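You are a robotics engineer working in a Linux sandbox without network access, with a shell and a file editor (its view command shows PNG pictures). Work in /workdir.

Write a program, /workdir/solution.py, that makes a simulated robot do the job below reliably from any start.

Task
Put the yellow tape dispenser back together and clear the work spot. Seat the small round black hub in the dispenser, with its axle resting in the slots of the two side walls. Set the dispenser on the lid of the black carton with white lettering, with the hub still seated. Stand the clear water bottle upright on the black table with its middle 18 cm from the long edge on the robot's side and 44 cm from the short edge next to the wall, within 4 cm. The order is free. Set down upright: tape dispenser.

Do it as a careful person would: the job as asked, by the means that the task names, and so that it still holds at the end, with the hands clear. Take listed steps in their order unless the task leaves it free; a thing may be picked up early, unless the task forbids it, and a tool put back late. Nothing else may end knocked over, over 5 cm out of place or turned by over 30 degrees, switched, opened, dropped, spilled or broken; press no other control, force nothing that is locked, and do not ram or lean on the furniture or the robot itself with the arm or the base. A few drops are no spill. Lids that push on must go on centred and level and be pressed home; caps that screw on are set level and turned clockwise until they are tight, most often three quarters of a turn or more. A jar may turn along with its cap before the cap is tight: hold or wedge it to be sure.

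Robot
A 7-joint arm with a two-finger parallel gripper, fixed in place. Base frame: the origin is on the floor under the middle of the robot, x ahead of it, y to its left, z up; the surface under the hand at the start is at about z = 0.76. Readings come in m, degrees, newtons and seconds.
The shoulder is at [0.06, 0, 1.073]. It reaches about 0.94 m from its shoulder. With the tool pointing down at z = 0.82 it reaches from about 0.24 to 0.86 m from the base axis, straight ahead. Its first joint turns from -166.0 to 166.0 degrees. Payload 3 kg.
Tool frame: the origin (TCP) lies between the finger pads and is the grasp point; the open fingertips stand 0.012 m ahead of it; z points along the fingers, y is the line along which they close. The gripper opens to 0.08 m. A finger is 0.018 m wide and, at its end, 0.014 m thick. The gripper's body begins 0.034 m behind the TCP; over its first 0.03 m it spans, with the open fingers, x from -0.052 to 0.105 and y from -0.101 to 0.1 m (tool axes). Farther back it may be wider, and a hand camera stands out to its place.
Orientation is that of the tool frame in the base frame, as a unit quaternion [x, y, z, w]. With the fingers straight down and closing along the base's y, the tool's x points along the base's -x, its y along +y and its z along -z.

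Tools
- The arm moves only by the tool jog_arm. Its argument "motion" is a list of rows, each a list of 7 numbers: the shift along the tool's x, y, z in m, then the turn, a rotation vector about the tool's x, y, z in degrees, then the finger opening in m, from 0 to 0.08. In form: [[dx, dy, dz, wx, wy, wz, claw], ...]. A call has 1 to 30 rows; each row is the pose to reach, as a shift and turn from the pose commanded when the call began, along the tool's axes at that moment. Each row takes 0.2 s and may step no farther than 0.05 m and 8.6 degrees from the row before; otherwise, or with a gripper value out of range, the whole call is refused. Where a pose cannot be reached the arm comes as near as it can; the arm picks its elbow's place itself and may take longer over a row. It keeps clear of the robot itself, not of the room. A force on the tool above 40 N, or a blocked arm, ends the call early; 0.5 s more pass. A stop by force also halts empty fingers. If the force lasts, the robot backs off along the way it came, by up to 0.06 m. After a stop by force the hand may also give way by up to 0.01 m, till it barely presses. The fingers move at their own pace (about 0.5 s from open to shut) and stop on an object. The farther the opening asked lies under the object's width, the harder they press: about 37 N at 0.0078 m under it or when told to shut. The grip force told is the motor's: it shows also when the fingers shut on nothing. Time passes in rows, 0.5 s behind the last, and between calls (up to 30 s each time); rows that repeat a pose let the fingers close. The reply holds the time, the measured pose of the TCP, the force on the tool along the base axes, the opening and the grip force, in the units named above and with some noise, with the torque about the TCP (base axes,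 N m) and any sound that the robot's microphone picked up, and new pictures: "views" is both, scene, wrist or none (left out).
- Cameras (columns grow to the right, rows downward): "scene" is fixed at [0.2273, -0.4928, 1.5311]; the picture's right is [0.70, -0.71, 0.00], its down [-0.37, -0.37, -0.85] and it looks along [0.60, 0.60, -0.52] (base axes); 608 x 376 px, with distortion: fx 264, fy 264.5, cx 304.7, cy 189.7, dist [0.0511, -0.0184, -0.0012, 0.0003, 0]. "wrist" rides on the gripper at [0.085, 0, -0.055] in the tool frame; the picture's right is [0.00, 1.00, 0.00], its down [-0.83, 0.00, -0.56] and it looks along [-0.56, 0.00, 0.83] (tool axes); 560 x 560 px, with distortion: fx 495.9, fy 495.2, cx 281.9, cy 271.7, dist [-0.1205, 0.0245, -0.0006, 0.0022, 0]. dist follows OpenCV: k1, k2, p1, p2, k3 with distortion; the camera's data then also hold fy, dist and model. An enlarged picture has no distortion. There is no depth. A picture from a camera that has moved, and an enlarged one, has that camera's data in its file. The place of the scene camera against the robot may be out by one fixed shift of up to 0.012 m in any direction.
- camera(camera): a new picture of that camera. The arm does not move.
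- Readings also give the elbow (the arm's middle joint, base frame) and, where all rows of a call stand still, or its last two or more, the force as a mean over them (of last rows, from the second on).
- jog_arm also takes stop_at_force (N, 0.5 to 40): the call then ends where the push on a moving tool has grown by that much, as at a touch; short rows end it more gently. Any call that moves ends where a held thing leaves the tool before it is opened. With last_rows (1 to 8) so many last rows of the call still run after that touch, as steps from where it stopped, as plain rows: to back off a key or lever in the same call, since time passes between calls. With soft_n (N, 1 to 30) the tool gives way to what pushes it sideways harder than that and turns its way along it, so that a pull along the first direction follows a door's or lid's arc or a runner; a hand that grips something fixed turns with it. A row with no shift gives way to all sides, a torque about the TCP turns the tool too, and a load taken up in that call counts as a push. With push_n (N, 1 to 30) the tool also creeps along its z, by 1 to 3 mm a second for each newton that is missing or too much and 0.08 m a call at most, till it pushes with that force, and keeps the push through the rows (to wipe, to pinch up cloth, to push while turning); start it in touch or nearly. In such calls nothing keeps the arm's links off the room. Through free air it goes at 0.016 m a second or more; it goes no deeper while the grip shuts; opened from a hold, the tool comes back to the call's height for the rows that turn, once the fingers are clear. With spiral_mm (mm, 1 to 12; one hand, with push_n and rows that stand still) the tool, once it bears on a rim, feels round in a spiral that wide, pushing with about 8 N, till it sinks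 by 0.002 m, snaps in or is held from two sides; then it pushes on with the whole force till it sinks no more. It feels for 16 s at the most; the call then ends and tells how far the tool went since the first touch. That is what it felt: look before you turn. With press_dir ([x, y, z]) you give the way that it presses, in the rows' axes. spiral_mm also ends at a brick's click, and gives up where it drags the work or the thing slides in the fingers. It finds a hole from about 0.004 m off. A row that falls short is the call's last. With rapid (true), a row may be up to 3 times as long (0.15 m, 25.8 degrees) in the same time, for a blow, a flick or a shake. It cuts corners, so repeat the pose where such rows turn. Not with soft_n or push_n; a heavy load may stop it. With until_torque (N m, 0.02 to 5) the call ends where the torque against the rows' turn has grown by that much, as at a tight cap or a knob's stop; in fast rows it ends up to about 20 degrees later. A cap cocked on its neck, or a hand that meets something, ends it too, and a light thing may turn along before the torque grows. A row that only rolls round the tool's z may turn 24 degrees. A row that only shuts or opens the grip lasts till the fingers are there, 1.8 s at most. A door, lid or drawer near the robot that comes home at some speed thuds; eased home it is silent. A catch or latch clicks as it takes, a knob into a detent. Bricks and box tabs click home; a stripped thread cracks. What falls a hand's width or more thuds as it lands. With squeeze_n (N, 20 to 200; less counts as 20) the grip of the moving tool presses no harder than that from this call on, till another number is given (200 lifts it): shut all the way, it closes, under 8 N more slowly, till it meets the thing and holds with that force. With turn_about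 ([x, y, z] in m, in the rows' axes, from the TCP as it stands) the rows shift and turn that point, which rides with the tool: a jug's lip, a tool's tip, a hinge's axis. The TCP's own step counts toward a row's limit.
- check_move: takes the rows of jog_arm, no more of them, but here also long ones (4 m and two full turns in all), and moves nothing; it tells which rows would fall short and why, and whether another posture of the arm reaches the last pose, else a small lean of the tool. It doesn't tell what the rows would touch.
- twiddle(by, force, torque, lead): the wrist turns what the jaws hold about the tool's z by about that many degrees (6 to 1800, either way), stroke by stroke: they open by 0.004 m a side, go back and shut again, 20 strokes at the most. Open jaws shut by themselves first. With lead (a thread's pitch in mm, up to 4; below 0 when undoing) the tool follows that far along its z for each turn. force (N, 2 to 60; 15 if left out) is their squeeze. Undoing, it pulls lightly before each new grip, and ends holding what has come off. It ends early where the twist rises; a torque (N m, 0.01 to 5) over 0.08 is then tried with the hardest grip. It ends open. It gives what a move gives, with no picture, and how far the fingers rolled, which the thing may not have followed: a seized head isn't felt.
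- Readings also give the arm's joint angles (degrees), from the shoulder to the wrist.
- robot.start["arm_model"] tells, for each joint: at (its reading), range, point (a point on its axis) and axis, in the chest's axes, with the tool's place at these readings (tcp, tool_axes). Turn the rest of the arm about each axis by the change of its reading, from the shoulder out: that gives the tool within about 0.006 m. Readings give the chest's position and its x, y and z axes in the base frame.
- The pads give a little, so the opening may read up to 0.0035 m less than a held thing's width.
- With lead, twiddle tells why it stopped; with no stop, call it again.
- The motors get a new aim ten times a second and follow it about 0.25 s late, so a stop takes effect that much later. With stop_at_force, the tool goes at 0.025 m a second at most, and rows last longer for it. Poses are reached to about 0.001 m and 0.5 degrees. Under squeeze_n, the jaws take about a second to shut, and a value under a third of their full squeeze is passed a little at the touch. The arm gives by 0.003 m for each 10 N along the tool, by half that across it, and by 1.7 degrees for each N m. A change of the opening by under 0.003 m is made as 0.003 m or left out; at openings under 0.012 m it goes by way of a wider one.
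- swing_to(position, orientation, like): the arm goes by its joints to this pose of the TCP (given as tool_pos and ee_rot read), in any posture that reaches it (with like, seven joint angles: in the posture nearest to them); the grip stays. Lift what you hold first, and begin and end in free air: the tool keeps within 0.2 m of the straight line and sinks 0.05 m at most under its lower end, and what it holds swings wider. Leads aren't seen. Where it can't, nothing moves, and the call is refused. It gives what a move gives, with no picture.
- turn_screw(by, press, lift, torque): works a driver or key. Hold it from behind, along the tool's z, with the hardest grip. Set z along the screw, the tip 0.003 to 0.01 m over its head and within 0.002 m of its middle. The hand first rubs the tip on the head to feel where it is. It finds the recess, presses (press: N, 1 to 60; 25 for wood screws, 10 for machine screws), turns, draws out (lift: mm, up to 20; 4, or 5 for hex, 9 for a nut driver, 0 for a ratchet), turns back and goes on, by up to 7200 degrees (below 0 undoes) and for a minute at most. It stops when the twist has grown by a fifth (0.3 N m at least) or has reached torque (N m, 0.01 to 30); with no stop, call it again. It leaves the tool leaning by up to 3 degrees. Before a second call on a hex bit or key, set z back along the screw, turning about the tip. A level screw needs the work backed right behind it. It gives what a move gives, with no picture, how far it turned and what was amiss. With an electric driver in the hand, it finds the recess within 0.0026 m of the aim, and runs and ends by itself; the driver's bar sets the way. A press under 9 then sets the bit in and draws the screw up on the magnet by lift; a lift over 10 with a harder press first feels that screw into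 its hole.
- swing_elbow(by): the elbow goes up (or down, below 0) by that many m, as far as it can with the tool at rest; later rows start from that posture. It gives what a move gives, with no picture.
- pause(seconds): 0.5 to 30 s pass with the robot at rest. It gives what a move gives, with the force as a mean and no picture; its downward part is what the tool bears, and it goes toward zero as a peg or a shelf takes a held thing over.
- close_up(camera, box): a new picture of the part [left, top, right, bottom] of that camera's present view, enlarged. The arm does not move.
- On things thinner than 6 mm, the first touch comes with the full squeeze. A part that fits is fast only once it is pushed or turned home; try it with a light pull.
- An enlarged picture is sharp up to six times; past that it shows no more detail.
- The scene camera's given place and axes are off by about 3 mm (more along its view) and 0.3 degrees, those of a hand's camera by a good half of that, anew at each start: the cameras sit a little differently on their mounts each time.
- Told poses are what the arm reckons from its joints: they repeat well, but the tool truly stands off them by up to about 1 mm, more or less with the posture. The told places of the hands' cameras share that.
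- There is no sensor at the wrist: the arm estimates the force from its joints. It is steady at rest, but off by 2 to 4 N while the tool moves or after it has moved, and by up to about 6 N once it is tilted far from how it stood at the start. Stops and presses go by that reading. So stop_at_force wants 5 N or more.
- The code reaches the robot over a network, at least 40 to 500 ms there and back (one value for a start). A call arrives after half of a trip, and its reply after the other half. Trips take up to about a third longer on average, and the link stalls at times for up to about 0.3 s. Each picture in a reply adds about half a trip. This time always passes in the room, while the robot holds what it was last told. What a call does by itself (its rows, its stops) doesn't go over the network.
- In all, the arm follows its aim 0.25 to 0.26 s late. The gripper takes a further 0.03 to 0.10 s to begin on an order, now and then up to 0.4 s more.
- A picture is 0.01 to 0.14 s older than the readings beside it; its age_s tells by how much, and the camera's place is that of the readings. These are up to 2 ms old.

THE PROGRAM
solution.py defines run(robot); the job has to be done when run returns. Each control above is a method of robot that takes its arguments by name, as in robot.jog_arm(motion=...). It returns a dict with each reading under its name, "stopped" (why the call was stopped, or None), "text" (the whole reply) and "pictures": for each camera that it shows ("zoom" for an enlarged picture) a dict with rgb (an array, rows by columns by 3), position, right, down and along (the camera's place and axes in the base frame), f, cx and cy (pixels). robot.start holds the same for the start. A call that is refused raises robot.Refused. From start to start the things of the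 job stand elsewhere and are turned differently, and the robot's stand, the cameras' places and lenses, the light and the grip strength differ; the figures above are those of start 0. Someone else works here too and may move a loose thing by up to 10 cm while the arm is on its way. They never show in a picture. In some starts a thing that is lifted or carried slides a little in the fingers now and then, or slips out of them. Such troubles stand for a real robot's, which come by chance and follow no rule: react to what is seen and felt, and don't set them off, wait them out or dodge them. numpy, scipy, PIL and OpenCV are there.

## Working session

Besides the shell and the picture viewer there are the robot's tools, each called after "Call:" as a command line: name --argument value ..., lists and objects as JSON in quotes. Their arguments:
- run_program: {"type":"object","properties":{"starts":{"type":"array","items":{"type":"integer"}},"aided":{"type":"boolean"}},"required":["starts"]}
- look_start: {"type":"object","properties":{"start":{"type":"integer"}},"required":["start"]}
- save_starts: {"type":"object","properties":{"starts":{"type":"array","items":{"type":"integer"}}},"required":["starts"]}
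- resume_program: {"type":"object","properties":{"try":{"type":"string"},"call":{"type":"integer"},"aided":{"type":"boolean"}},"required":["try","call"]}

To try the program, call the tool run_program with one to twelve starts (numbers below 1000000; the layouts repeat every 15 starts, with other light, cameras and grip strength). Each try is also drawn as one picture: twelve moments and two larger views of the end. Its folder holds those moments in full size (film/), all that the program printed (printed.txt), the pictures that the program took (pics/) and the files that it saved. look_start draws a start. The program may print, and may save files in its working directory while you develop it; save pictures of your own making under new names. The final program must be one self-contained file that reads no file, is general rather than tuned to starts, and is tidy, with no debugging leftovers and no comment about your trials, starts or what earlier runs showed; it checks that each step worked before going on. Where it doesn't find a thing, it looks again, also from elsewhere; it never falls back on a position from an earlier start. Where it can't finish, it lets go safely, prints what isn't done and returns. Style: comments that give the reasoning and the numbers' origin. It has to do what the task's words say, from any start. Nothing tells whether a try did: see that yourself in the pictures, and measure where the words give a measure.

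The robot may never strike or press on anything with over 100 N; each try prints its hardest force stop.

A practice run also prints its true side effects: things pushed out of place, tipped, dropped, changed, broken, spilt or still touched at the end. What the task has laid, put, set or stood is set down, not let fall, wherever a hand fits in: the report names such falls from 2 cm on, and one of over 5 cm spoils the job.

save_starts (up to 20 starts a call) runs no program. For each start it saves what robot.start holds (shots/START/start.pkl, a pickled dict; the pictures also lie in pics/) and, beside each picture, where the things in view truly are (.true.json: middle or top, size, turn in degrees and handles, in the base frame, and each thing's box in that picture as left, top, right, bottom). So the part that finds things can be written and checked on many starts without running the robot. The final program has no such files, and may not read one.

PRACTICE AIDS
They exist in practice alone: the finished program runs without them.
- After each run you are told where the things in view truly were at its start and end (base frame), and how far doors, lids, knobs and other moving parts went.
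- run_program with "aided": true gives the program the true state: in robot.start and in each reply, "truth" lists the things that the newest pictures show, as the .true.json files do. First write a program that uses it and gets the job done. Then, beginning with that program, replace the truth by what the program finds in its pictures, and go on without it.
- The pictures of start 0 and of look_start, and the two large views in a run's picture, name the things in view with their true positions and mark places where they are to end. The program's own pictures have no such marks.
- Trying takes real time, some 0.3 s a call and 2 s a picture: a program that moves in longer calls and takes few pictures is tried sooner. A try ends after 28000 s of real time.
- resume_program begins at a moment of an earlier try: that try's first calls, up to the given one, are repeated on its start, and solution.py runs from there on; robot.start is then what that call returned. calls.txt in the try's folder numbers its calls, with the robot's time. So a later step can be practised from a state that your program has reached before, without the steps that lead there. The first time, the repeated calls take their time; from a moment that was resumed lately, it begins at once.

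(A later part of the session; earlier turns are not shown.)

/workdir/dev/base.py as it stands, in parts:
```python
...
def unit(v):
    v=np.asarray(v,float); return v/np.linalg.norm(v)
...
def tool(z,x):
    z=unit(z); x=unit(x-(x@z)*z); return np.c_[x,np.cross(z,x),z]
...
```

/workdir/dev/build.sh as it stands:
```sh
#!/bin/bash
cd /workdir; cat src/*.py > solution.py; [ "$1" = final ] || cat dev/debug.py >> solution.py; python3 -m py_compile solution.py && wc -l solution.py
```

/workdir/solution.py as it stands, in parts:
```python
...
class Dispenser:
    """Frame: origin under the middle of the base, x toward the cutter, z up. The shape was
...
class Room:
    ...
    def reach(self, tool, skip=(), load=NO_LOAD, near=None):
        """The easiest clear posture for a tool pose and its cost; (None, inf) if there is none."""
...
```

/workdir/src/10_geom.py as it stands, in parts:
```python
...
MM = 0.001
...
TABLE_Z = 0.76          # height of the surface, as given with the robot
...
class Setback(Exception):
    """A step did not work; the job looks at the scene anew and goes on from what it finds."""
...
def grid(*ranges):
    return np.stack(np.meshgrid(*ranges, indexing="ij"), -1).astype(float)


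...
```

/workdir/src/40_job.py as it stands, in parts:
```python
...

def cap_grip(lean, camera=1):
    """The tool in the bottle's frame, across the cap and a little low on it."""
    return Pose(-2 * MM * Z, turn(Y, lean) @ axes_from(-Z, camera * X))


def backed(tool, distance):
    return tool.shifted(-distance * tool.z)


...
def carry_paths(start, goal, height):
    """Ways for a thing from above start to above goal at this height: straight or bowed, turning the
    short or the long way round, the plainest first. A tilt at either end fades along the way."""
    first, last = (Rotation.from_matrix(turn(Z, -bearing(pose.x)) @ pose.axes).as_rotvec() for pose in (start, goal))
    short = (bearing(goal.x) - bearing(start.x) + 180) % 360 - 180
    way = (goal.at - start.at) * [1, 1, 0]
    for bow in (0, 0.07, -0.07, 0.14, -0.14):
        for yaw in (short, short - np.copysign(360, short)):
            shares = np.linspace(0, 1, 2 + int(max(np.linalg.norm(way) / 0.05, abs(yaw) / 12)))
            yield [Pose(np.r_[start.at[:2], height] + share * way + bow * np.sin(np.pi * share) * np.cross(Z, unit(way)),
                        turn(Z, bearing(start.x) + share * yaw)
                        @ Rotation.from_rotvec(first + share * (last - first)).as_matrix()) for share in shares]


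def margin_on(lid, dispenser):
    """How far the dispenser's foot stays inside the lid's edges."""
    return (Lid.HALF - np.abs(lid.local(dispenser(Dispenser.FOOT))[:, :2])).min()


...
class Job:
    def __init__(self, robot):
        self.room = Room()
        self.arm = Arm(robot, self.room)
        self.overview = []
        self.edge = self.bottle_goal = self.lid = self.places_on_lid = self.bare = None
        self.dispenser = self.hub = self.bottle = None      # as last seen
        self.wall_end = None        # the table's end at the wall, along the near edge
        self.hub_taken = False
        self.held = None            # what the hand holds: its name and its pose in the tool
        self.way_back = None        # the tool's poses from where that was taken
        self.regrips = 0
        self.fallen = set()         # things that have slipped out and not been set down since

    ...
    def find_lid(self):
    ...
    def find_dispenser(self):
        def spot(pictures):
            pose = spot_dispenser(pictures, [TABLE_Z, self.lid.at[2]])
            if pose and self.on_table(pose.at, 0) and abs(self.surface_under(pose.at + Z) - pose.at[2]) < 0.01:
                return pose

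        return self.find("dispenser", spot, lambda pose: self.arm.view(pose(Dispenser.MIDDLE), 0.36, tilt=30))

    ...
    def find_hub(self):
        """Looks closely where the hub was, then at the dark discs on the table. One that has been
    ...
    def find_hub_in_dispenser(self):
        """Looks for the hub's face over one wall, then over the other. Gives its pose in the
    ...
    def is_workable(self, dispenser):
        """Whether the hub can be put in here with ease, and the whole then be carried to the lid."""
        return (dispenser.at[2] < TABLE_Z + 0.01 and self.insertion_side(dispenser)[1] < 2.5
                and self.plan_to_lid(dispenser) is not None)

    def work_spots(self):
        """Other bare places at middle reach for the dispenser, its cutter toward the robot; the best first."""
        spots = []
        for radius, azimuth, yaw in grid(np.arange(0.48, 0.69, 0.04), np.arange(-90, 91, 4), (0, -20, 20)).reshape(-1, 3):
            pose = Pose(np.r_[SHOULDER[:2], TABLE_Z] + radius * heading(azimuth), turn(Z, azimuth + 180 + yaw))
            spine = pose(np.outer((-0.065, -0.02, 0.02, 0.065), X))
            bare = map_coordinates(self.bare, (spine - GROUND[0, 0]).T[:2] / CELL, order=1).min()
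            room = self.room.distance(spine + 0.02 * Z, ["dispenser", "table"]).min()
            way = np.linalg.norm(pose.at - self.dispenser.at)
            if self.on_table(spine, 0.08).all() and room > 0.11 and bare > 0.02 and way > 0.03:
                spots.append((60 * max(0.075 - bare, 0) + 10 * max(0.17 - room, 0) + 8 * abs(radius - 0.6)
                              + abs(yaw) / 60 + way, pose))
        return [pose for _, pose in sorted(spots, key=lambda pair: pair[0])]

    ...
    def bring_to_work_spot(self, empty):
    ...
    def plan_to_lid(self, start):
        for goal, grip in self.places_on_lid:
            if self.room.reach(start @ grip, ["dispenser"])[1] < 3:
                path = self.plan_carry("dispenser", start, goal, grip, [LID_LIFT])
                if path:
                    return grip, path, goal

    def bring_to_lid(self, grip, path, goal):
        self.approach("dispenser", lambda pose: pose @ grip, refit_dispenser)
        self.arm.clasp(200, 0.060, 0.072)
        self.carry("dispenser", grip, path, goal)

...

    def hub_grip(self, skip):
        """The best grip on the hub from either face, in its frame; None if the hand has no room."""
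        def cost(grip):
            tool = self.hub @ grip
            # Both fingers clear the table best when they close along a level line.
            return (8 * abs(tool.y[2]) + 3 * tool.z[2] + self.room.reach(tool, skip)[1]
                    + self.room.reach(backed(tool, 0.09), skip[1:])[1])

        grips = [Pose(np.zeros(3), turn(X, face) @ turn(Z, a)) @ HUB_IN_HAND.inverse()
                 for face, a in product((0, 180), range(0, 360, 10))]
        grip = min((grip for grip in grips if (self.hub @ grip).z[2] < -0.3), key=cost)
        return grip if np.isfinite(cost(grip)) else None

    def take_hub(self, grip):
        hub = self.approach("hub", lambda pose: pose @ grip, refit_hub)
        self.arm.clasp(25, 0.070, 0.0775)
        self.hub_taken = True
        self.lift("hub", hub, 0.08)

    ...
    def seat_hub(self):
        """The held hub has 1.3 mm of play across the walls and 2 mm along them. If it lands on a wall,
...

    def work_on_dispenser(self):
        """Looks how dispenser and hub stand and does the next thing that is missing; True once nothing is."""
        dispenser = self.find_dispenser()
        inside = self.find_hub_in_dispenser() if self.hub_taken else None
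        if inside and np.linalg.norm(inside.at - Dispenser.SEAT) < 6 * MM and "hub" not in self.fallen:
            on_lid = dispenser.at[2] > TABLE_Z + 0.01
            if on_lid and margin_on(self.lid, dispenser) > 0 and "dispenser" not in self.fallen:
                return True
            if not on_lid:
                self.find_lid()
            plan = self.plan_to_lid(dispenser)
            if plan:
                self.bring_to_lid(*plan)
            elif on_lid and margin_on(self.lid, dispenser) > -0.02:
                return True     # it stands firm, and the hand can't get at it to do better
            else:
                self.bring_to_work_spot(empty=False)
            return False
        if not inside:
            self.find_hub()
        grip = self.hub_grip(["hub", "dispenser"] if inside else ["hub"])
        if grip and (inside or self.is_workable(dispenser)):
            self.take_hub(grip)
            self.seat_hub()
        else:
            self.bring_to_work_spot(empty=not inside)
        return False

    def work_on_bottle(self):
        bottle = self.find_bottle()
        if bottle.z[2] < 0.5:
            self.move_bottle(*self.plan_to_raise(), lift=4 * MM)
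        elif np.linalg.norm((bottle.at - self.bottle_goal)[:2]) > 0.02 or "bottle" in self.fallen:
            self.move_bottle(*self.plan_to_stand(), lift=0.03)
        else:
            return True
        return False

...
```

```bash
cd /workdir; sed -n 18,80p runs/041_start76/log.txt | cut -c1-210
```

```text
[ 109.5 #68]   bring_to_work_spot None  
[ 116.3 #71]   find_dispenser [ 557.5 -335.2  760.3] az145.9 zt0.0@162 | true [0.558, -0.336, 0.811] -124.0 0  shares[0.68, 0.96, 0.68, 0.1, 0.37, 0.4]
[ 120.5 #73]   find_hub [ 564.8 -113.9  781.1] az-0.7 zt13.3@29 | true [0.565, -0.115, 0.781] 120.0 13  shares[0.94, 0.94, 0.93]
[ 120.5 #73] > take_hub
[ 141.4 #89]   feel False  | q[-12  26  -4 135 128  32  21] gap 0.0784 F[ 1.8 -2.8  3.7] z 0.7853 shares[0.92, 0.94]
[ 141.4 #89]   approach [ 564.8 -113.9  781.3] az-0.6 zt13.0@30  
[ 144.6 #91]   clasp None  | q[-12  26  -4 135 128  32  21] gap 0.0736 F[ 1.6 -3.2  3. ] z 0.7853
[ 146.6 #92]   take_hub None  
[ 157.6 #96]    stopped: stopped in row 8: the force on the tool passed its limit at 46 N (the readings are from after the stop); the c [-2.0, -1.8, 0.1] 0.0736
[ 158.8 #97] !! SETBACK the arm did not get where it was sent
[ 158.8 #97] > recover
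[ 173.8 #104]    stopped: stopped in row 13: the force on the tool changed by as much as was asked; the commanded pose now lies on the r [2.0, -0.6, 1.1] 0.0736
[ 175.0 #105]   feel True  | q[-13  26  -2 134 128  31  20] gap 0.0736 F[ 2.1 -0.6  0.5] z 0.7856
[ 178.7 #108]   recover None  
[ 184.2 #111]   find_dispenser [ 557.5 -335.2  760.1] az145.9 zt0.0@-114 | true [0.558, -0.336, 0.811] -124.0 0  shares[0.97, 0.47, 0.97, 0.41, 0.07]
[ 211.1 #123]   find_hub_in_dispenser None | true [0.565, -0.115, 0.781] 119.0 13  shares[0.17, 0.95, 0.0, 0.11, 0.27, 0.17]
[ 216.4 #126]   find_hub [ 564.7 -113.9  781.1] az0.4 zt13.2@22 | true [0.565, -0.115, 0.781] 119.0 13  shares[0.95, 0.95, 0.95]
[ 216.4 #126] > take_hub
[ 236.2 #140]   feel False  | q[ -7  26  -7 134 142  29  18] gap 0.0777 F[0.4 0.1 0.4] z 0.7854 shares[0.93, 0.95]
[ 236.2 #140]   approach [ 564.3 -114.2  781.2] az0.4 zt13.2@21  
[ 239.4 #142]   clasp None  | q[ -7  26  -7 134 142  29  18] gap 0.0738 F[ 0.4 -0.1  0.5] z 0.7854
[ 241.4 #143]   take_hub None  
[ 241.4 #143] > seat_hub
[ 250.8 #147]   hub_in_hand [-0.8  0.2  8.2] az90.1 zt121.9@0   shares[0.97, 0.97, 0.97]
[ 250.8 #147]   refit Dispenser [ 557.6 -335.6  760.3] az145.8 zt0.0@-88 shares[0.92]
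[ 253.9 #149]   hub_in_hand [ 0.4  0.2 10.2] az90.0 zt126.5@0   shares[0.97, 0.97, 0.97]
[ 253.9 #149]   refit Dispenser [ 557.  -336.   760.2] az145.8 zt0.0@-89 shares[1.0]
[ 253.9 #149]   aim_at_slots [ 582.7 -358.3  840.9] az-124.3 zt143.5@56 | true [0.558, -0.336, 0.811] -124.0 0  shares[0.93]
[ 261.2 #152]    stopped: stopped in row 20: the force on the tool changed by as much as was asked; the commanded pose now lies on the r [1.9, -2.5, 2.4] 0.0736
[ 262.3 #153]   feel True  | q[ -52   37   11  103   38   53 -125] gap 0.0736 F[ 2.1 -2.4  1.8] z 0.8420
[ 266.0 #156]   seat_hub None  
[ 270.9 #159]   find_dispenser [ 557.1 -336.   760. ] az145.4 zt0.0@-107 | true [0.557, -0.337, 0.811] -125.0 0  shares[0.88, 0.98, 0.38, 0.18]
[ 274.8 #161]   find_hub_in_dispenser [-33.2  -0.1  74. ] az-90.2 zt89.7@90 | true [0.585, -0.355, 0.833] -35.0 90  shares[0.85, 0.98, 0.56, 0.56, 0.26]
[ 279.7 #164]   find_lid [ 718.7  497.7 1034.5] az-0.0 zt0.0@111 | true [0.719, 0.498, 1.034] 90.0 None  shares[0.97, 0.46, 0.97, 0.97, 0.97, 0.97]
[ 279.7 #164] > bring_to_lid
[ 288.4 #169]   refit Dispenser [ 556.5 -334.8  760.5] az145.6 zt0.0@-120 shares[0.99]
[ 290.3 #171]   refit Dispenser [ 559.5 -337.4  760.4] az145.4 zt0.0@-134 shares[1.0]
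[ 301.8 #180]   feel False  | q[ -35   29    1  128   -2    6 -178] gap 0.0796 F[ 1.  -0.7 -0.2] z 0.8117
[ 301.8 #180]   approach [ 557.2 -335.8  760.4] az145.4 zt0.0@-134  
[ 305.0 #182]   clasp None  | q[ -35   29    1  128   -2    7 -178] gap 0.0669 F[ 0.6 -2.3 -0.2] z 0.8115
[ 306.7 #183]    sunk 28.7 z [ 0.551 -0.33   0.844]
[ 306.7 #183] !! SETBACK the dispenser slides in the fingers
[ 306.7 #183] > recover
[ 310.0 #186]    stopped: stopped in row 3: the force on the tool changed by as much as was asked; the commanded pose now lies on the ro [2.4, 3.9, -2.0] 0.0575
[ 311.2 #187]   feel True  | q[ -36   24    1  129   -3   10 -177] gap 0.0575 F[ 3.   5.5 -0.5] z 0.8445
[ 316.8 #190]   recover None  
[ 324.0 #193]   find_dispenser [ 557.4 -334.8  760. ] az145.5 zt0.0@60 | true [0.558, -0.336, 0.811] -124.0 0  shares[0.96, 0.45, 0.96]
[ 328.2 #195]   find_hub_in_dispenser [-32.9  -0.4  73.8] az-90.2 zt89.8@90 | true [0.585, -0.354, 0.833] -35.0 90  shares[0.8, 0.83, 0.38, 0.31, 0.3]
[ 333.3 #198]   find_lid [ 717.4  497.1 1034.8] az-0.0 zt0.0@161 | true [0.719, 0.498, 1.034] 90.0 None  shares[0.89, 0.22, 0.33, 0.89, 0.89, 0.89]
[ 333.3 #198] > bring_to_lid
[ 343.3 #203]   refit Dispenser [ 557.1 -334.3  760.4] az145.7 zt0.0@-155 shares[0.96]
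[ 345.3 #205]   refit Dispenser [ 557.6 -334.5  760.4] az145.6 zt0.0@173 shares[1.0]
[ 356.7 #214]   feel False  | q[ -35   29    1  128   -4    7 -176] gap 0.08 F[1.2 0.3 0. ] z 0.8113
[ 356.7 #214]   approach [ 557.6 -334.5  760.4] az145.6 zt0.0@173  
[ 359.9 #216]   clasp None  | q[ -35   29    1  128   -4    7 -176] gap 0.0672 F[-1.4  0.6 -0.8] z 0.8113
[ 366.4 #220]    sunk 3.7 z [ 0.594 -0.088  1.005]
[ 370.1 #222]    sunk 15.9 z [0.629 0.105 1.13 ]
[ 383.3 #229]    stopped: stopped in row 16: the force on the tool changed by as much as was asked; the commanded pose now lies on the r [0.1, -0.5, -5.4] 0.0621
[ 384.5 #230]   feel True  | q[  21   46   30   55  -21   68 -180] gap 0.0621 F[ 2.4  0.1 -4.8] z 1.1019
[ 390.1 #233]   bring_to_lid None  
[ 397.4 #236]   find_dispenser [ 707.2  497.5 1034.8] az-135.0 zt0.0@-77 | true [0.708, 0.497, 1.085] -45.0 0  shares[0.87, 0.41, 0.1, 0.08, 0.11]
[ 400.2 #238]   find_hub_in_dispenser [-33.6  -0.4  73.9] az89.8 zt90.5@90 | true [0.732, 0.521, 1.107] 45.0 90  shares[0.85, 0.94, 0.42, 0.39, 0.3]
[ 403.1 #240]   find_bottle [722.3 311.4 992. ] az0.0 zt0.0@98 | true [0.722, 0.311, 0.878] 38.0 0  shares[1.0]
```

```bash
cd /workdir; for s in 82 84; do echo == $s; grep -A22 "> move_bottle" runs/041_start$s/log.txt | head -34| cut -c1-190; done; grep -A14 "> bring_to_lid" runs/041_start84/log.txt | head -24 | cut -c1-190
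```

```text
== 82
[ 417.1 #217] > move_bottle
[ 424.2 #221]   refit Bottle [773.2 411.  991.7] az-0.1 zt0.0@91 shares[1.0]
[ 426.9 #223]   refit Bottle [772.9 412.2 991.8] az-0.1 zt0.0@-108 shares[1.0]
[ 437.4 #229]   feel False  | q[ 17  52  12  60  26  57 -78] gap 0.0801 F[ 0.2  0.8 -2.2] z 0.9896
[ 437.4 #229]   approach [772.9 412.2 991.8] az-0.1 zt0.0@-108  
[ 441.3 #231]   clasp None  | q[ 17  52  12  60  26  57 -78] gap 0.0304 F[ 0.1  0.8 -2.3] z 0.9896
[ 444.5 #233]    stopped: stopped in row 3: the held thing left the tool; the commanded pose is now the measured one [-1.5, -0.1, -1.2] 0.0
[ 444.5 #233] !! SETBACK what was held has slipped out of the fingers
[ 444.5 #233] > recover
[ 450.0 #236]   recover None  
[ 454.8 #238]   find_bottle [751.2 411.3 992. ] az0.0 zt0.0@116 | true [0.749, 0.407, 0.878] 39.0 2  shares[1.0, 0.1, 0.0, 0.02]
[ 454.8 #238] > move_bottle
[ 463.5 #242]   refit Bottle [750.3 412.8 991.7] az-0.0 zt0.0@88 shares[1.0]
[ 466.1 #244]   refit Bottle [750.3 414.8 991.9] az0.0 zt0.0@102 shares[0.98]
[ 480.3 #253]   feel False  | q[ 19  46  11  69  30  54 -80] gap 0.0801 F[-0.4  0.3  0.1] z 0.9903
[ 480.3 #253]   approach [750.3 414.8 991.9] az0.0 zt0.0@102  
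[ 484.2 #255]   clasp None  | q[ 19  46  11  69  30  54 -80] gap 0.0304 F[-0.3  0.3  0. ] z 0.9902
[ 498.8 #263]    stopped: stopped in row 12: the force on the tool changed by as much as was asked; the commanded pose now lies on the r [-1.4, -1.1, -0.9] 0.0304
[ 500.2 #264]   feel True  | q[  12  -12   15  148   57   41 -108] gap 0.0304 F[-1.3 -1.1 -1.4] z 0.9904
[ 506.4 #267]   move_bottle None  
[ 513.0 #270]   find_bottle [448.6 236.8 991.9] az0.0 zt0.0@118 | true [0.447, 0.237, 0.878] 39.0 0  shares[1.0]
[ 517.2 #272]   find_dispenser [ 680.   572.5 1033.3] az-90.4 zt0.0@-106 | true [0.679, 0.573, 1.085] 0.0 0  shares[0.72, 0.39, 0.14, 0.25, 0.13]
[ 521.0 #274]   find_hub_in_dispenser [-32.9   0.   74.8] az-90.1 zt89.7@90 | true [0.68, 0.606, 1.107] 90.0 90  shares[0.84, 0.95, 0.45, 0.45, 0.36]
[ 526.0 #277]   find_bottle [448.6 236.8 992. ] az-0.0 zt0.0@119 | true [0.447, 0.237, 0.878] 39.0 0  shares[1.0]
[ 526.0 #277] end mount [-0.37 -0.92  1.08] [-0.05 -0.16 -0.12] goal [0.448 0.251 0.76 ]
== 84
[ 473.1 #260] > move_bottle
[ 479.9 #264]   refit Bottle [721.3 261.4 991.8] az0.0 zt0.0@99 shares[1.0]
[ 482.3 #266]   refit Bottle [721.4 261.6 991.5] az0.0 zt0.0@3 shares[1.0]
[ 495.4 #275]   feel False  | q[ 7 30  9 94 38 53 83] gap 0.079 F[ 1.7 -0.5 -1.9] z 0.9904
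[ 495.4 #275]   approach [721.4 261.6 991.5] az0.0 zt0.0@3  
[ 500.7 #277]   clasp None  | q[ 7 30  9 94 38 53 82] gap 0.0304 F[ 1.8  0.7 -2.2] z 0.9900
[ 504.2 #280]    stopped: stopped in row 1: the held thing left the tool; the commanded pose is now the measured one [2.1, -2.5, -0.9] 0.0
[ 504.2 #280] !! SETBACK what was held has slipped out of the fingers
[ 504.2 #280] > recover
[ 509.4 #283]   recover None  
[ 513.5 #285]   find_bottle [722.  259.7 992.1] az0.0 zt0.0@-42 | true [0.721, 0.259, 0.878] 39.0 0  shares[0.98, 0.02]
[ 513.5 #285] > move_bottle
[ 521.7 #289]   refit Bottle [721.1 258.3 991.7] az-0.2 zt0.0@109 shares[0.96]
[ 524.1 #291]   refit Bottle [721.  259.  991.4] az-0.0 zt0.0@109 shares[0.92]
[ 537.1 #300]   feel False  | q[   5   35   11   85   32   65 -106] gap 0.08 F[ 2.   0.  -1.6] z 0.9898
[ 537.1 #300]   approach [721.  259.  991.4] az-0.0 zt0.0@109  
[ 542.4 #302]   clasp None  | q[   5   35   11   85   32   65 -106] gap 0.0304 F[ 2.  -0.1 -1.7] z 0.9898
[ 557.2 #311]    stopped: stopped in row 13: the force on the tool changed by as much as was asked; the commanded pose now lies on the r [1.9, 0.6, 0.7] 0.0304
[ 558.5 #312]   feel True  | q[  -4  -17    6  150   35   70 -137] gap 0.0304 F[ 1.4  1.  -0.7] z 0.9901
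[ 564.0 #315]   move_bottle None  
[ 570.2 #318]   find_bottle [399.2 104.4 992. ] az0.0 zt0.0@111 | true [0.398, 0.105, 0.878] 54.0 0  shares[1.0, 0.08]
[ 575.5 #321]   find_dispenser [ 717.7  445.1 1034.5] az179.9 zt0.0@-171 | true [0.719, 0.445, 1.085] -90.0 0  shares[0.86, 0.42, 0.11, 0.09, 0.08]
[ 578.9 #323]   find_hub_in_dispenser [-33.4  -0.3  72.9] az-90.4 zt89.7@89 | true [0.752, 0.444, 1.107] -1.0 90  shares[0.85, 0.87, 0.48, 0.43, 0.43]
[ 585.6 #327]   find_bottle [399.4 104.6 992. ] az0.0 zt0.0@115 | true [0.398, 0.105, 0.878] 54.0 0  shares[1.0, 0.02]
[ 585.6 #327] end mount [-1.38 -2.86  1.38] [ 0.1  -0.18  0.09] goal [0.39928514 0.10379004 0.76      ]
[ 333.7 #184] > bring_to_lid
[ 343.4 #189]   refit Dispenser [ 533.  -370.9  760.2] az141.4 zt0.0@-134 shares[0.99]
[ 345.8 #191]   refit Dispenser [ 534.5 -372.9  760.1] az141.4 zt0.0@-148 shares[1.0]
[ 358.8 #200]   feel False  | q[ -39   30    1  128    0    7 -180] gap 0.0778 F[-0.7 -0.1  0.4] z 0.8105
[ 358.8 #200]   approach [ 533.2 -371.8  760.1] az141.4 zt0.0@-148  
[ 362.3 #202]   clasp None  | q[ -39   30    1  128    0    7 -180] gap 0.0672 F[-5.8  3.   9.9] z 0.8105
[ 364.4 #203]    sunk 25.9 z [ 0.526 -0.367  0.839]
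[ 364.4 #203] !! SETBACK the dispenser slides in the fingers
[ 364.4 #203] > recover
[ 369.6 #206]    stopped: stopped in row 7: the force on the tool changed by as much as was asked; the commanded pose now lies on the ro [-3.2, 0.4, -1.5] 0.0589
[ 370.9 #207]   feel True  | q[ -40   26    2  128   -1   10 -179] gap 0.0589 F[ 0.5 -2.6 -0.8] z 0.8385
[ 377.3 #210]   recover None  
[ 385.1 #213]   find_dispenser [ 533.8 -373.3  760. ] az140.7 zt0.0@69 | true [0.534, -0.374, 0.811] -129.0 0  shares[0.96, 0.96, 0.43, 0.37]
[ 389.7 #215]   find_hub_in_dispenser [-34.5  -0.4  72.5] az86.5 zt90.1@89 | true [0.559, -0.395, 0.833] -41.0 90  shares[0.8, 0.85, 0.28, 0.55, 0.55]
[ 398.0 #218]   find_lid [ 718.2  446.4 1035.3] az0.0 zt0.0@159 | true [0.719, 0.448, 1.034] 90.0 None  shares[0.89, 0.17, 0.24, 0.86, 0.88, 0.9]
[ 398.0 #218] > bring_to_lid
[ 408.8 #223]   refit Dispenser [ 534.2 -372.   760.2] az140.8 zt0.0@155 shares[0.99]
[ 411.2 #225]   refit Dispenser [ 535.9 -374.1  760.1] az140.8 zt0.0@150 shares[1.0]
[ 424.3 #234]   feel False  | q[ -38   30    0  128    0    7 -179] gap 0.0787 F[-0.9 -0.7  1.2] z 0.8116
[ 424.3 #234]   approach [ 534.2 -372.7  760.1] az140.8 zt0.0@150  
[ 427.8 #236]   clasp None  | q[ -38   30    0  128    0    6 -179] gap 0.0669 F[-0.4 -1.1  0.1] z 0.8117
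[ 452.6 #249]    stopped: stopped in row 15: the force on the tool changed by as much as was asked; the commanded pose now lies on the r [2.5, 0.6, -6.0] 0.0669
[ 453.9 #250]   feel True  | q[  21   42   26   62  -29   68 -133] gap 0.0669 F[ 1.9  0.5 -6.9] z 1.0859
[ 459.5 #253]   bring_to_lid None  
```

```bash
cd /workdir; cp -r src src_bak_042; python3 - <<'E'
s=open('src/40_job.py').read()
def rep(a,b):
    global s
    assert s.count(a)==1,a
    s=s.replace(a,b)
rep('''    def hub_grip(self, skip):
        """The best grip on the hub from either face, in its frame; None if the hand has no room."""
''','''    def hub_grip(self, skip):
        """The best grip on the hub from either face, in its frame; None if the hand has no room.
        The blocks named in skip are the ones that the fingers have to enter."""
''')
rep('''            return (8 * abs(tool.y[2]) + 3 * tool.z[2] + self.room.reach(tool, skip)[1]
                    + self.room.reach(backed(tool, 0.09), skip[1:])[1])
''','''            return (8 * abs(tool.y[2]) + 3 * tool.z[2]
                    + self.room.reach(tool, skip)[1] + self.room.reach(backed(tool, 0.09))[1])
''')
a=s.index('    def work_on_dispenser(self):'); b=s.index('    def work_on_bottle')
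s=s[:a]+'''    def work_on_dispenser(self):
        """Looks how dispenser and hub stand and does the next thing that is missing; True once nothing is."""
        dispenser = self.find_dispenser()
        inside = self.find_hub_in_dispenser() if self.hub_taken else None
        if not inside or np.linalg.norm(inside.at - Dispenser.SEAT) > 6 * MM or "hub" in self.fallen:
            self.work_on_hub(inside)
            return False
        on_lid = dispenser.at[2] > TABLE_Z + 0.01
        if on_lid and margin_on(self.lid, dispenser) > 0 and "dispenser" not in self.fallen:
            return True
        if not on_lid:
            self.find_lid()
        plan = self.plan_to_lid(dispenser)
        if plan:
            self.bring_to_lid(*plan)
        elif on_lid and margin_on(self.lid, dispenser) > -0.02:
            return True     # it stands firm, and the hand can't get at it to do better
        else:
            self.bring_to_work_spot(empty=False)
        return False

    def work_on_hub(self, inside):
        """Seats the hub, or first moves a dispenser that stands too far out or in the hand's way."""
        if not inside:
            self.find_hub()
        grip = self.hub_grip(["hub", "dispenser"] if inside else ["hub"])
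        if grip is None and np.linalg.norm(self.hub.at - self.dispenser.at) > 0.25:
            raise Setback("the hand has no room to take the hub")
        if grip and (inside or self.is_workable(self.dispenser)):
            self.take_hub(grip)
            self.seat_hub()
        else:
            self.bring_to_work_spot(empty=not inside)

'''+s[b:]
rep('''        self.regrips = 0
''','''        self.regrips = 0            # how often a sliding load has been put back for a new grip
''')
rep('''def cap_grip(''','''def cap_grip(''')
open('src/40_job.py','w').write(s)
s=open('src/10_geom.py').read()
s='''"""Seats the hub in the tape dispenser, sets the dispenser on the carton and stands the bottle at its place.

Everything is found with the hand camera, by fitting measured outlines of the things to edges in the
pictures. The job is a loop of looking and doing the next thing that is missing, so the look that follows
a step also checks it, and a thing that has slipped or been moved is simply found and taken again.
Lengths are in metres and angles in degrees, in the robot's base frame unless another is named.
"""
'''+s
open('src/10_geom.py','w').write(s)
E
dev/build.sh final; awk 'length>120{print FILENAME": "FNR": "length}' src/*.py; python3 -m pyflakes solution.py 2>&1 | head; python3 - <<'E'
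import re
s=open('/workdir/solution.py').read()
for n in set(re.findall(r'(?:def|class) (\w+)',s))|set(re.findall(r'\b([A-Z][A-Z_]{2,})\b',s)):
    if len(re.findall(r'\b'+n+r'\b',s))<2: print('unused',n)
E
```

```text
1622 solution.py
src/40_job.py: 64: 121
src/40_job.py: 388: 122
python3.13: No module named pyflakes
unused MORPH_OPEN
unused __matmul__
unused CC_STAT_AREA
unused RETR_EXTERNAL
unused MORPH_ELLIPSE
unused CHAIN_APPROX_SIMPLE
unused __call__
```

```bash
cd /workdir; python3 - <<'E'
s=open('src/40_job.py').read()
def rep(a,b):
    global s
    assert s.count(a)==1,a
    s=s.replace(a,b)
rep('''    way = (goal.at - start.at) * [1, 1, 0]
''','''    way = (goal.at - start.at) * [1, 1, 0]
    aside = np.cross(Z, unit(way))
''')
rep("bow * np.sin(np.pi * share) * np.cross(Z, unit(way)),","bow * np.sin(np.pi * share) * aside,")
rep('''        for radius, azimuth, yaw in grid(np.arange(0.48, 0.69, 0.04), np.arange(-90, 91, 4), (0, -20, 20)).reshape(-1, 3):''',
'''        for radius, azimuth, yaw in product(np.arange(0.48, 0.69, 0.04), range(-90, 91, 4), (0, -20, 20)):''')
open('src/40_job.py','w').write(s)
E
dev/build.sh
```

```text
1686 solution.py
```

Call:
run_program --starts '[90,91,92,93,95,96,97,98,100,101,102,104]'

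```text
start 90: the program ran to its end; ended at 276 s after 170 calls; force stops 0; side effects: none; picture: runs/042_start90/film.png
truly, at the start (base frame, m): tape hub middle [0.565, -0.065, 0.781], turned 120.0 degrees; tape dispenser middle [0.795, -0.095, 0.811], turned 171.0 degrees; carton top top [0.719, 0.548, 1.034], turned 90.0 degrees; water bottle middle [0.722, 0.361, 0.878], turned 38.0 degrees; black work table top [0.61, -0.187, 0.76], turned 90.0 degrees
truly, at the end (base frame, m): tape hub middle [0.742, 0.493, 1.107], turned 2.0 degrees; dispenser hub seat top [0.742, 0.492, 1.07], turned -90.0 degrees; tape dispenser middle [0.709, 0.492, 1.085], turned -90.0 degrees; water bottle middle [0.401, 0.203, 0.878], turned 38.0 degrees; black work table top [0.61, -0.187, 0.76], turned 90.0 degrees; bottle cap middle [0.401, 0.203, 0.991], turned 38.0 degrees; bucket lid middle [0.406, 0.453, 1.038], turned 90.0 degrees
truly, parts that move: carton lid turns from 0 (shut) to 115 (open) degrees: -0 at the start, -0 to -0 on the way, -0 at the end
Setback: what was held has slipped out of the fingers

start 91: the program ran to its end; ended at 307 s after 182 calls; force stops 0; side effects: none; picture: runs/042_start91/film.png
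truly, at the start (base frame, m): tape hub middle [0.565, -0.115, 0.781], turned 120.0 degrees; dispenser hub seat top [0.876, 0.103, 0.796], turned -83.0 degrees; tape dispenser middle [0.843, 0.099, 0.811], turned -83.0 degrees; carton top top [0.719, 0.498, 1.034], turned 90.0 degrees; water bottle middle [0.722, 0.311, 0.878], turned 38.0 degrees; black work table top [0.61, -0.237, 0.76], turned 90.0 degrees
truly, at the end (base frame, m): tape hub middle [0.734, 0.521, 1.107], turned 44.0 degrees; tape dispenser middle [0.71, 0.497, 1.085], turned -45.0 degrees; water bottle middle [0.402, 0.153, 0.878], turned 68.0 degrees; black work table top [0.61, -0.237, 0.76], turned 90.0 degrees; bottle cap middle [0.402, 0.153, 0.991], turned 68.0 degrees; bucket lid middle [0.406, 0.403, 1.038], turned 90.0 degrees
truly, parts that move: carton lid turns from 0 (shut) to 115 (open) degrees: -0 at the start, -0 to -0 on the way, -0 at the end

start 92: the program ran to its end; ended at 435 s after 230 calls; force stops 0; side effects: none; picture: runs/042_start92/film.png
truly, at the start (base frame, m): tape hub middle [0.565, -0.165, 0.781], turned 120.0 degrees; tape dispenser middle [0.948, -0.049, 0.811], turned -7.0 degrees; carton top top [0.719, 0.448, 1.034], turned 90.0 degrees; water bottle middle [0.722, 0.261, 0.878], turned 38.0 degrees; black work table top [0.61, -0.287, 0.76], turned 90.0 degrees; bucket lid middle [0.406, 0.353, 1.038], turned 90.0 degrees; red bucket middle [0.406, 0.353, 0.888], turned 90.0 degrees; berry filling pail lid middle [0.603, 0.452, 0.936], turned 82.0 degrees; bottle cap middle [0.722, 0.261, 0.991], turned 38.0 degrees; carton lid middle [0.719, 0.446, 1.033], turned to -0.0 degrees (shut 0.0, open 115.0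)
truly, at the end (base frame, m): tape hub middle [0.754, 0.447, 1.107], turned 1.0 degrees; dispenser hub seat top [0.754, 0.447, 1.07], turned -90.0 degrees; tape dispenser middle [0.72, 0.447, 1.085], turned -90.0 degrees; carton top top [0.719, 0.448, 1.034], turned 90.0 degrees; water bottle middle [0.403, 0.102, 0.878], turned 53.0 degrees; black work table top [0.61, -0.287, 0.76], turned 90.0 degrees; bottle cap middle [0.403, 0.102, 0.991], turned 53.0 degrees; bucket lid middle [0.406, 0.353, 1.038], turned 90.0 degrees
truly, parts that move: carton lid turns from 0 (shut) to 115 (open) degrees: -0 at the start, -0 to -0 on the way, -0 at the end
Setback: the dispenser slides in the fingers

start 93: the program ran to its end; ended at 305 s after 198 calls; force stops 0; side effects: none; picture: runs/042_start93/film.png
truly, at the start (base frame, m): tape hub middle [0.354, -0.446, 0.781], turned 75.0 degrees; tape dispenser middle [0.648, -0.637, 0.811], turned -58.0 degrees; carton top top [0.896, -0.121, 1.034], turned 45.0 degrees; water bottle middle [0.765, -0.256, 0.878], turned -7.0 degrees; bucket lid middle [0.607, 0.033, 1.038], turned 45.0 degrees
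truly, at the end (base frame, m): tape hub middle [0.921, -0.114, 1.107], turned -1.0 degrees; tape dispenser middle [0.888, -0.114, 1.085], turned -91.0 degrees; water bottle middle [0.428, -0.14, 0.878], turned -7.0 degrees; bottle cap middle [0.428, -0.14, 0.991], turned -7.0 degrees; bucket lid middle [0.607, 0.033, 1.038], turned 45.0 degrees
truly, parts that move: carton lid turns from 0 (shut) to 115 (open) degrees: -0 at the start, -0 to -0 on the way, -0 at the end

start 95: the program ran to its end; ended at 328 s after 208 calls; force stops 0; side effects: none; picture: runs/042_start95/film.png
truly, at the start (base frame, m): tape hub middle [0.565, -0.015, 0.781], turned 120.0 degrees; tape dispenser middle [0.876, 0.024, 0.811], turned -16.0 degrees; carton top top [0.719, 0.598, 1.034], turned 90.0 degrees; water bottle middle [0.722, 0.411, 0.878], turned 38.0 degrees; black work table top [0.61, -0.137, 0.76], turned 90.0 degrees; bucket lid middle [0.406, 0.503, 1.038], turned 90.0 degrees; red bucket middle [0.406, 0.503, 0.888], turned 90.0 degrees
truly, at the end (base frame, m): tape hub middle [0.741, 0.541, 1.107], turned 179.0 degrees; dispenser hub seat top [0.741, 0.541, 1.07], turned -90.0 degrees; tape dispenser middle [0.707, 0.541, 1.085], turned -90.0 degrees; water bottle middle [0.4, 0.249, 0.878], turned 53.0 degrees; black work table top [0.61, -0.137, 0.76], turned 90.0 degrees; bottle cap middle [0.4, 0.249, 0.991], turned 53.0 degrees; bucket lid middle [0.406, 0.503, 1.038], turned 90.0 degrees
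truly, parts that move: carton lid turns from 0 (shut) to 115 (open) degrees: -0 at the start, -0 to -0 on the way, -0 at the end
Setback: the hub has slid too far in the fingers
Setback: the camera can't be brought to look there

start 96: the program ran to its end; ended at 325 s after 177 calls; force stops 0; side effects: none; picture: runs/042_start96/film.png
truly, at the start (base frame, m): tape hub middle [0.565, -0.165, 0.781], turned 120.0 degrees; dispenser hub seat top [0.873, 0.102, 0.796], turned -179.0 degrees; tape dispenser middle [0.873, 0.136, 0.811], turned -179.0 degrees; carton top top [0.719, 0.448, 1.034], turned 90.0 degrees; water bottle middle [0.722, 0.261, 0.878], turned 38.0 degrees; black work table top [0.61, -0.287, 0.76], turned 90.0 degrees
truly, at the end (base frame, m): tape hub middle [0.754, 0.447, 1.107], turned 1.0 degrees; dispenser hub seat top [0.755, 0.447, 1.07], turned -90.0 degrees; tape dispenser middle [0.721, 0.446, 1.085], turned -90.0 degrees; carton top top [0.719, 0.448, 1.034], turned 90.0 degrees; water bottle middle [0.402, 0.108, 0.878], turned 68.0 degrees; bottle cap middle [0.402, 0.108, 0.991], turned 68.0 degrees; bucket lid middle [0.406, 0.353, 1.038], turned 90.0 degrees; red bucket middle [0.406, 0.353, 0.888], turned 90.0 degrees
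truly, parts that move: carton lid turns from 0 (shut) to 115 (open) degrees: -0 at the start, -0 to -0 on the way, -0 at the end

start 97: the program ran to its end; ended at 296 s after 186 calls; force stops 0; side effects: none; picture: runs/042_start97/film.png
truly, at the start (base frame, m): tape hub middle [0.615, -0.015, 0.781], turned 120.0 degrees; dispenser hub seat top [0.897, 0.226, 0.796], turned -5.0 degrees; tape dispenser middle [0.894, 0.193, 0.811], turned -5.0 degrees; carton top top [0.769, 0.598, 1.034], turned 90.0 degrees; water bottle middle [0.772, 0.411, 0.878], turned 38.0 degrees; black work table top [0.66, -0.137, 0.76], turned 90.0 degrees; bucket lid middle [0.456, 0.503, 1.038], turned 90.0 degrees; red bucket middle [0.456, 0.503, 0.888], turned 90.0 degrees
truly, at the end (base frame, m): tape hub middle [0.771, 0.541, 1.107], turned 0.0 degrees; dispenser hub seat top [0.772, 0.541, 1.07], turned -90.0 degrees; tape dispenser middle [0.738, 0.541, 1.085], turned -90.0 degrees; water bottle middle [0.453, 0.25, 0.878], turned 38.0 degrees; black work table top [0.66, -0.137, 0.76], turned 90.0 degrees; bottle cap middle [0.453, 0.25, 0.991], turned 38.0 degrees; bucket lid middle [0.456, 0.503, 1.038], turned 90.0 degrees
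truly, parts that move: carton lid turns from 0 (shut) to 115 (open) degrees: -0 at the start, -0 to -0 on the way, -0 at the end

start 98: the program ran to its end; ended at 315 s after 193 calls; force stops 0; side effects: none; picture: runs/042_start98/film.png
truly, at the start (base frame, m): tape hub middle [0.565, -0.115, 0.781], turned 120.0 degrees; dispenser hub seat top [0.857, 0.183, 0.796], turned -13.0 degrees; tape dispenser middle [0.85, 0.151, 0.811], turned -13.0 degrees; carton top top [0.719, 0.498, 1.034], turned 90.0 degrees; water bottle middle [0.722, 0.311, 0.878], turned 38.0 degrees; black work table top [0.61, -0.237, 0.76], turned 90.0 degrees
truly, at the end (base frame, m): tape hub middle [0.733, 0.521, 1.107], turned 45.0 degrees; tape dispenser middle [0.71, 0.498, 1.085], turned -45.0 degrees; water bottle middle [0.401, 0.153, 0.878], turned 53.0 degrees; black work table top [0.61, -0.237, 0.76], turned 90.0 degrees; bottle cap middle [0.401, 0.153, 0.991], turned 53.0 degrees; bucket lid middle [0.406, 0.403, 1.038], turned 90.0 degrees
truly, parts that move: carton lid turns from 0 (shut) to 115 (open) degrees: -0 at the start, -0 to -0 on the way, -0 at the end

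start 100: the program ran to its end; ended at 457 s after 240 calls; force stops 0; side effects: none; picture: runs/042_start100/film.png
truly, at the start (base frame, m): tape hub middle [0.565, -0.115, 0.781], turned 120.0 degrees; dispenser hub seat top [0.866, 0.177, 0.796], turned 115.0 degrees; tape dispenser middle [0.896, 0.192, 0.811], turned 115.0 degrees; carton top top [0.719, 0.498, 1.034], turned 90.0 degrees; water bottle middle [0.722, 0.311, 0.878], turned 38.0 degrees; black work table top [0.61, -0.237, 0.76], turned 90.0 degrees
truly, at the end (base frame, m): tape hub middle [0.733, 0.521, 1.107], turned 45.0 degrees; tape dispenser middle [0.709, 0.497, 1.085], turned -46.0 degrees; water bottle middle [0.402, 0.147, 0.878], turned 54.0 degrees; black work table top [0.61, -0.237, 0.76], turned 90.0 degrees; bottle cap middle [0.402, 0.147, 0.991], turned 54.0 degrees; bucket lid middle [0.406, 0.403, 1.038], turned 90.0 degrees
truly, parts that move: carton lid turns from 0 (shut) to 115 (open) degrees: -0 at the start, -0 to -0 on the way, -0 at the end
Setback: no clear way leads to the pose

start 101: the program ran to its end; ended at 299 s after 180 calls; force stops 0; side effects: none; picture: runs/042_start101/film.png
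truly, at the start (base frame, m): tape hub middle [0.389, -0.481, 0.781], turned 75.0 degrees; dispenser hub seat top [0.493, -0.6, 0.796], turned 57.0 degrees; tape dispenser middle [0.521, -0.618, 0.811], turned 57.0 degrees; carton top top [0.931, -0.156, 1.034], turned 45.0 degrees; water bottle middle [0.801, -0.291, 0.878], turned -7.0 degrees; black work table top [0.334, -0.599, 0.76], turned 45.0 degrees
truly, at the end (base frame, m): tape hub middle [0.908, -0.213, 1.107], turned -45.0 degrees; dispenser hub seat top [0.908, -0.214, 1.07], turned -135.0 degrees; tape dispenser middle [0.884, -0.19, 1.085], turned -135.0 degrees; water bottle middle [0.464, -0.176, 0.878], turned -7.0 degrees; black work table top [0.334, -0.599, 0.76], turned 45.0 degrees; bottle cap middle [0.464, -0.176, 0.991], turned -7.0 degrees; bucket lid middle [0.643, -0.002, 1.038], turned 45.0 degrees
truly, parts that move: carton lid turns from 0 (shut) to 115 (open) degrees: -0 at the start, -0 to -0 on the way, -0 at the end

start 102: the program ran to its end; ended at 298 s after 193 calls; force stops 0; side effects: none; picture: runs/042_start102/film.png
truly, at the start (base frame, m): tape hub middle [0.615, -0.065, 0.781], turned 120.0 degrees; dispenser hub seat top [0.926, -0.078, 0.796], turned -123.0 degrees; tape dispenser middle [0.898, -0.059, 0.811], turned -123.0 degrees; carton top top [0.769, 0.548, 1.034], turned 90.0 degrees; water bottle middle [0.772, 0.361, 0.878], turned 38.0 degrees; black work table top [0.66, -0.187, 0.76], turned 90.0 degrees
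truly, at the end (base frame, m): tape hub middle [0.781, 0.491, 1.107], turned -1.0 degrees; dispenser hub seat top [0.782, 0.49, 1.07], turned -90.0 degrees; tape dispenser middle [0.749, 0.49, 1.085], turned -90.0 degrees; water bottle middle [0.454, 0.202, 0.878], turned 53.0 degrees; black work table top [0.66, -0.187, 0.76], turned 90.0 degrees; bottle cap middle [0.454, 0.202, 0.991], turned 53.0 degrees; bucket lid middle [0.456, 0.453, 1.038], turned 90.0 degrees
truly, parts that move: carton lid turns from 0 (shut) to 115 (open) degrees: -0 at the start, -0 to -0 on the way, -0 at the end

start 104: the program ran to its end; ended at 395 s after 217 calls; force stops 0; side effects: none; picture: runs/042_start104/film.png
truly, at the start (base frame, m): tape hub middle [0.565, -0.015, 0.781], turned 120.0 degrees; dispenser hub seat top [0.875, -0.011, 0.796], turned 176.0 degrees; tape dispenser middle [0.877, 0.022, 0.811], turned 176.0 degrees; carton top top [0.719, 0.598, 1.034], turned 90.0 degrees; water bottle middle [0.722, 0.411, 0.878], turned 38.0 degrees; black work table top [0.61, -0.137, 0.76], turned 90.0 degrees
truly, at the end (base frame, m): tape hub middle [0.743, 0.541, 1.107], turned 0.0 degrees; dispenser hub seat top [0.743, 0.541, 1.07], turned -90.0 degrees; tape dispenser middle [0.71, 0.541, 1.085], turned -90.0 degrees; water bottle middle [0.401, 0.252, 0.878], turned 53.0 degrees; black work table top [0.61, -0.137, 0.76], turned 90.0 degrees; bottle cap middle [0.401, 0.252, 0.991], turned 53.0 degrees; bucket lid middle [0.406, 0.503, 1.038], turned 90.0 degrees
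truly, parts that move: carton lid turns from 0 (shut) to 115 (open) degrees: -0 at the start, -0 to -0 on the way, -0 at the end
```

```bash
cd /workdir; cp solution.py dev/solution_042_debug.py; ls runs/042_start95/pics | wc -l; for s in 95 100 90 92; do echo == $s; grep -B7 -A8 "SETBACK" runs/042_start$s/log.txt | cut -c1-200; done
```

```text
88
== 95
[  68.9 #39]   find_hub [564.9 -14.7 781.1] az-1.4 zt13.2@29   shares[0.94, 0.94, 0.94]
[  68.9 #39] > take_hub
[  85.3 #51]   feel False  | q[-26  31  13 128  67  47  41] gap 0.0799 F[ 0.5 -0.3  2.8] z 0.7850 shares[0.96, 0.95]
[  85.3 #51]   approach [565.4 -14.7 781.2] az-1.3 zt12.7@29  
[  88.5 #53]   clasp None  | q[-26  31  13 128  67  47  41] gap 0.0736 F[ 0.4 -0.3  2.9] z 0.7849
[  90.6 #54]   take_hub None  
[  90.6 #54] > seat_hub
[  95.3 #57] !! SETBACK the hub has slid too far in the fingers shares[0.97, 0.97, 0.97]
[  95.3 #57] > recover
[ 105.7 #63]    stopped: stopped in row 9: the force on the tool changed by as much as was asked; the commanded pose now lies on the ro [0.3, 3.4, 5.4] 0.0735
[ 108.0 #65]    stopped: stopped in row 2: the force on the tool changed by as much as was asked; the commanded pose now lies on the ro [0.7, 3.6, 4.5] 0.0735
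[ 109.1 #66]   feel True  | q[-25  29  12 129  67  48  42] gap 0.0735 F[0.6 3.9 4.2] z 0.7954
[ 112.9 #69]   recover None  
[ 117.4 #72]   find_dispenser [875.   22.8 760.1] az-105.8 zt0.0@-15   shares[0.96, 0.41, 0.28, 0.83, 0.96]
[ 120.5 #74] !! SETBACK the camera can't be brought to look there shares[0.94, 0.0, 0.08, 0.13, 0.06]
[ 120.5 #74] > recover
[ 120.5 #74]   recover None  
[ 123.5 #76]   find_dispenser [875.1  23.3 760.1] az-105.8 zt0.0@78   shares[0.94, 0.5, 0.43, 0.25, 0.4]
[ 143.4 #87]   find_hub_in_dispenser None   shares[0.92, 0.0, 0.33, 0.47, 0.27, 0.96]
[ 148.3 #90]   find_hub [563.  -14.1 781.1] az0.2 zt13.2@28   shares[0.91, 0.91, 0.92]
[ 148.3 #90] > take_hub
[ 167.6 #105]   feel False  | q[-26  29  14 132  77  41  38] gap 0.0776 F[0.5 0.4 3.7] z 0.7858 shares[0.96, 0.95]
[ 167.6 #105]   approach [563.5 -14.1 781.5] az0.2 zt12.8@29  
== 100
[ 237.9 #130]   approach [ 558.3 -337.2  760.5] az145.6 zt0.0@155  
[ 241.4 #132]   clasp None  | q[ -36   29    1  128   -3    7 -177] gap 0.0667 F[-2.2 -0.7  2. ] z 0.8123
[ 265.8 #145]    stopped: stopped in row 15: the force on the tool changed by as much as was asked; the commanded pose now lies on the r [-1.4, -1.4, -2.9] 0.0667
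[ 267.1 #146]   feel True  | q[  20   46   29   57  -21   66 -180] gap 0.0667 F[-1.3 -1.6 -4.2] z 1.0861
[ 272.6 #149]   bring_to_lid None  
[ 279.9 #152]   find_dispenser [ 709.6  496.  1033.1] az-135.4 zt0.0@137   shares[0.9, 0.41, 0.18]
[ 294.1 #160]   find_hub_in_dispenser None   shares[0.59, 0.47, 0.4, 0.25, 0.89, 0.87]
[ 387.1 #199] !! SETBACK no clear way leads to the pose shares[0.22, 0.23, 0.21, 0.2, 0.2, 0.24]
[ 387.1 #199] > recover
[ 387.1 #199]   recover None  
[ 390.2 #201]   find_dispenser [ 709.5  496.2 1033. ] az-135.4 zt0.0@-53   shares[0.89, 0.4, 0.12, 0.12]
[ 397.9 #205]   find_hub_in_dispenser [-32.7  -0.4  74.7] az90.2 zt90.1@91   shares[0.86, 0.85, 0.67, 0.41, 0.34, 0.26]
[ 401.0 #207]   find_bottle [722.4 310.3 992.1] az-0.0 zt0.0@130   shares[1.0, 0.13]
[ 401.0 #207] > move_bottle
[ 410.1 #212]   refit Bottle [722.2 310.1 991.9] az-0.0 zt0.0@104 shares[1.0]
[ 412.5 #214]   refit Bottle [722.5 310.  991.6] az0.0 zt0.0@-176 shares[1.0]
== 90
[ 130.6 #80] > bring_to_lid
[ 138.1 #85]   refit Dispenser [795.  -94.8 760.5] az80.6 zt0.0@150 shares[0.98]
[ 140.2 #87]   refit Dispenser [794.9 -93.9 760.5] az80.7 zt0.0@95 shares[1.0]
[ 149.2 #93]   feel False  | q[  0  55  -4  73 -15  55 -74] gap 0.0781 F[0.3 0.5 2. ] z 0.8110
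[ 149.2 #93]   approach [794.9 -93.9 760.5] az80.7 zt0.0@95  
[ 152.5 #95]   clasp None  | q[  0  55  -4  73 -15  55 -74] gap 0.0674 F[-3.5  1.9  4.8] z 0.8110
[ 154.6 #96]    stopped: stopped in row 3: the held thing left the tool; the commanded pose is now the measured one [-0.9, 1.1, 0.9] 0.0582
[ 154.6 #96] !! SETBACK what was held has slipped out of the fingers
[ 154.6 #96] > recover
[ 159.6 #99]   recover None  
[ 162.7 #101]   find_dispenser [795.4 -94.1 760.2] az79.9 zt0.0@-74   shares[0.82, 0.16, 0.12, 0.82, 0.16]
[ 165.6 #103]   find_hub_in_dispenser [-35.1   0.1  75.1] az90.2 zt90.1@90   shares[0.84, 1.0, 0.41, 0.21, 0.46]
[ 171.5 #106]   find_lid [ 718.9  546.8 1033.5] az0.0 zt0.0@101   shares[0.98, 0.42, 0.57, 0.98, 0.98, 0.98]
[ 171.5 #106] > bring_to_lid
[ 177.3 #110]   refit Dispenser [796.3 -94.5 760.6] az80.1 zt0.0@11 shares[0.98]
[ 179.4 #112]   refit Dispenser [796.4 -94.3 760.6] az80.1 zt0.0@73 shares[1.0]
== 92
[ 239.5 #123] > bring_to_lid
[ 250.3 #128]   refit Dispenser [ 532.7 -370.5  760.7] az141.0 zt0.0@-158 shares[0.98]
[ 253.2 #130]   refit Dispenser [ 532.8 -370.8  760.6] az140.9 zt0.0@180 shares[1.0]
[ 267.5 #139]   feel False  | q[ -39   29    0  128   -2    7 -178] gap 0.08 F[-1.6 -0.8 -0.8] z 0.8118
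[ 267.5 #139]   approach [ 531.5 -369.8  760.6] az140.9 zt0.0@180  
[ 271.3 #141]   clasp None  | q[ -38   29   -1  128   -2    6 -177] gap 0.0672 F[-2.7  0.3 -1. ] z 0.8117
[ 273.4 #142]    sunk 26.6 z [ 0.525 -0.364  0.84 ]
[ 273.4 #142] !! SETBACK the dispenser slides in the fingers
[ 273.4 #142] > recover
[ 277.8 #145]    stopped: stopped in row 4: the force on the tool changed by as much as was asked; the commanded pose now lies on the ro [-8.3, 1.9, 0.7] 0.0587
[ 279.2 #146]   feel True  | q[ -38   25    0  129   -3   10 -177] gap 0.0587 F[-0.2 -0.6 -0.9] z 0.8402
[ 284.9 #149]   recover None  
[ 291.9 #152]   find_dispenser [ 532.1 -369.7  759.9] az140.3 zt0.0@-86   shares[0.98, 0.45, 0.98, 0.08, 0.36]
[ 296.6 #154]   find_hub_in_dispenser [-33.9  -0.1  74. ] az-89.4 zt89.8@91   shares[0.85, 0.96, 0.42, 0.6, 0.6]
[ 302.1 #157]   find_lid [ 718.8  446.3 1033.8] az-0.2 zt0.0@108   shares[0.96, 0.96, 0.96, 0.96, 0.96, 0.96]
[ 302.1 #157] > bring_to_lid
```

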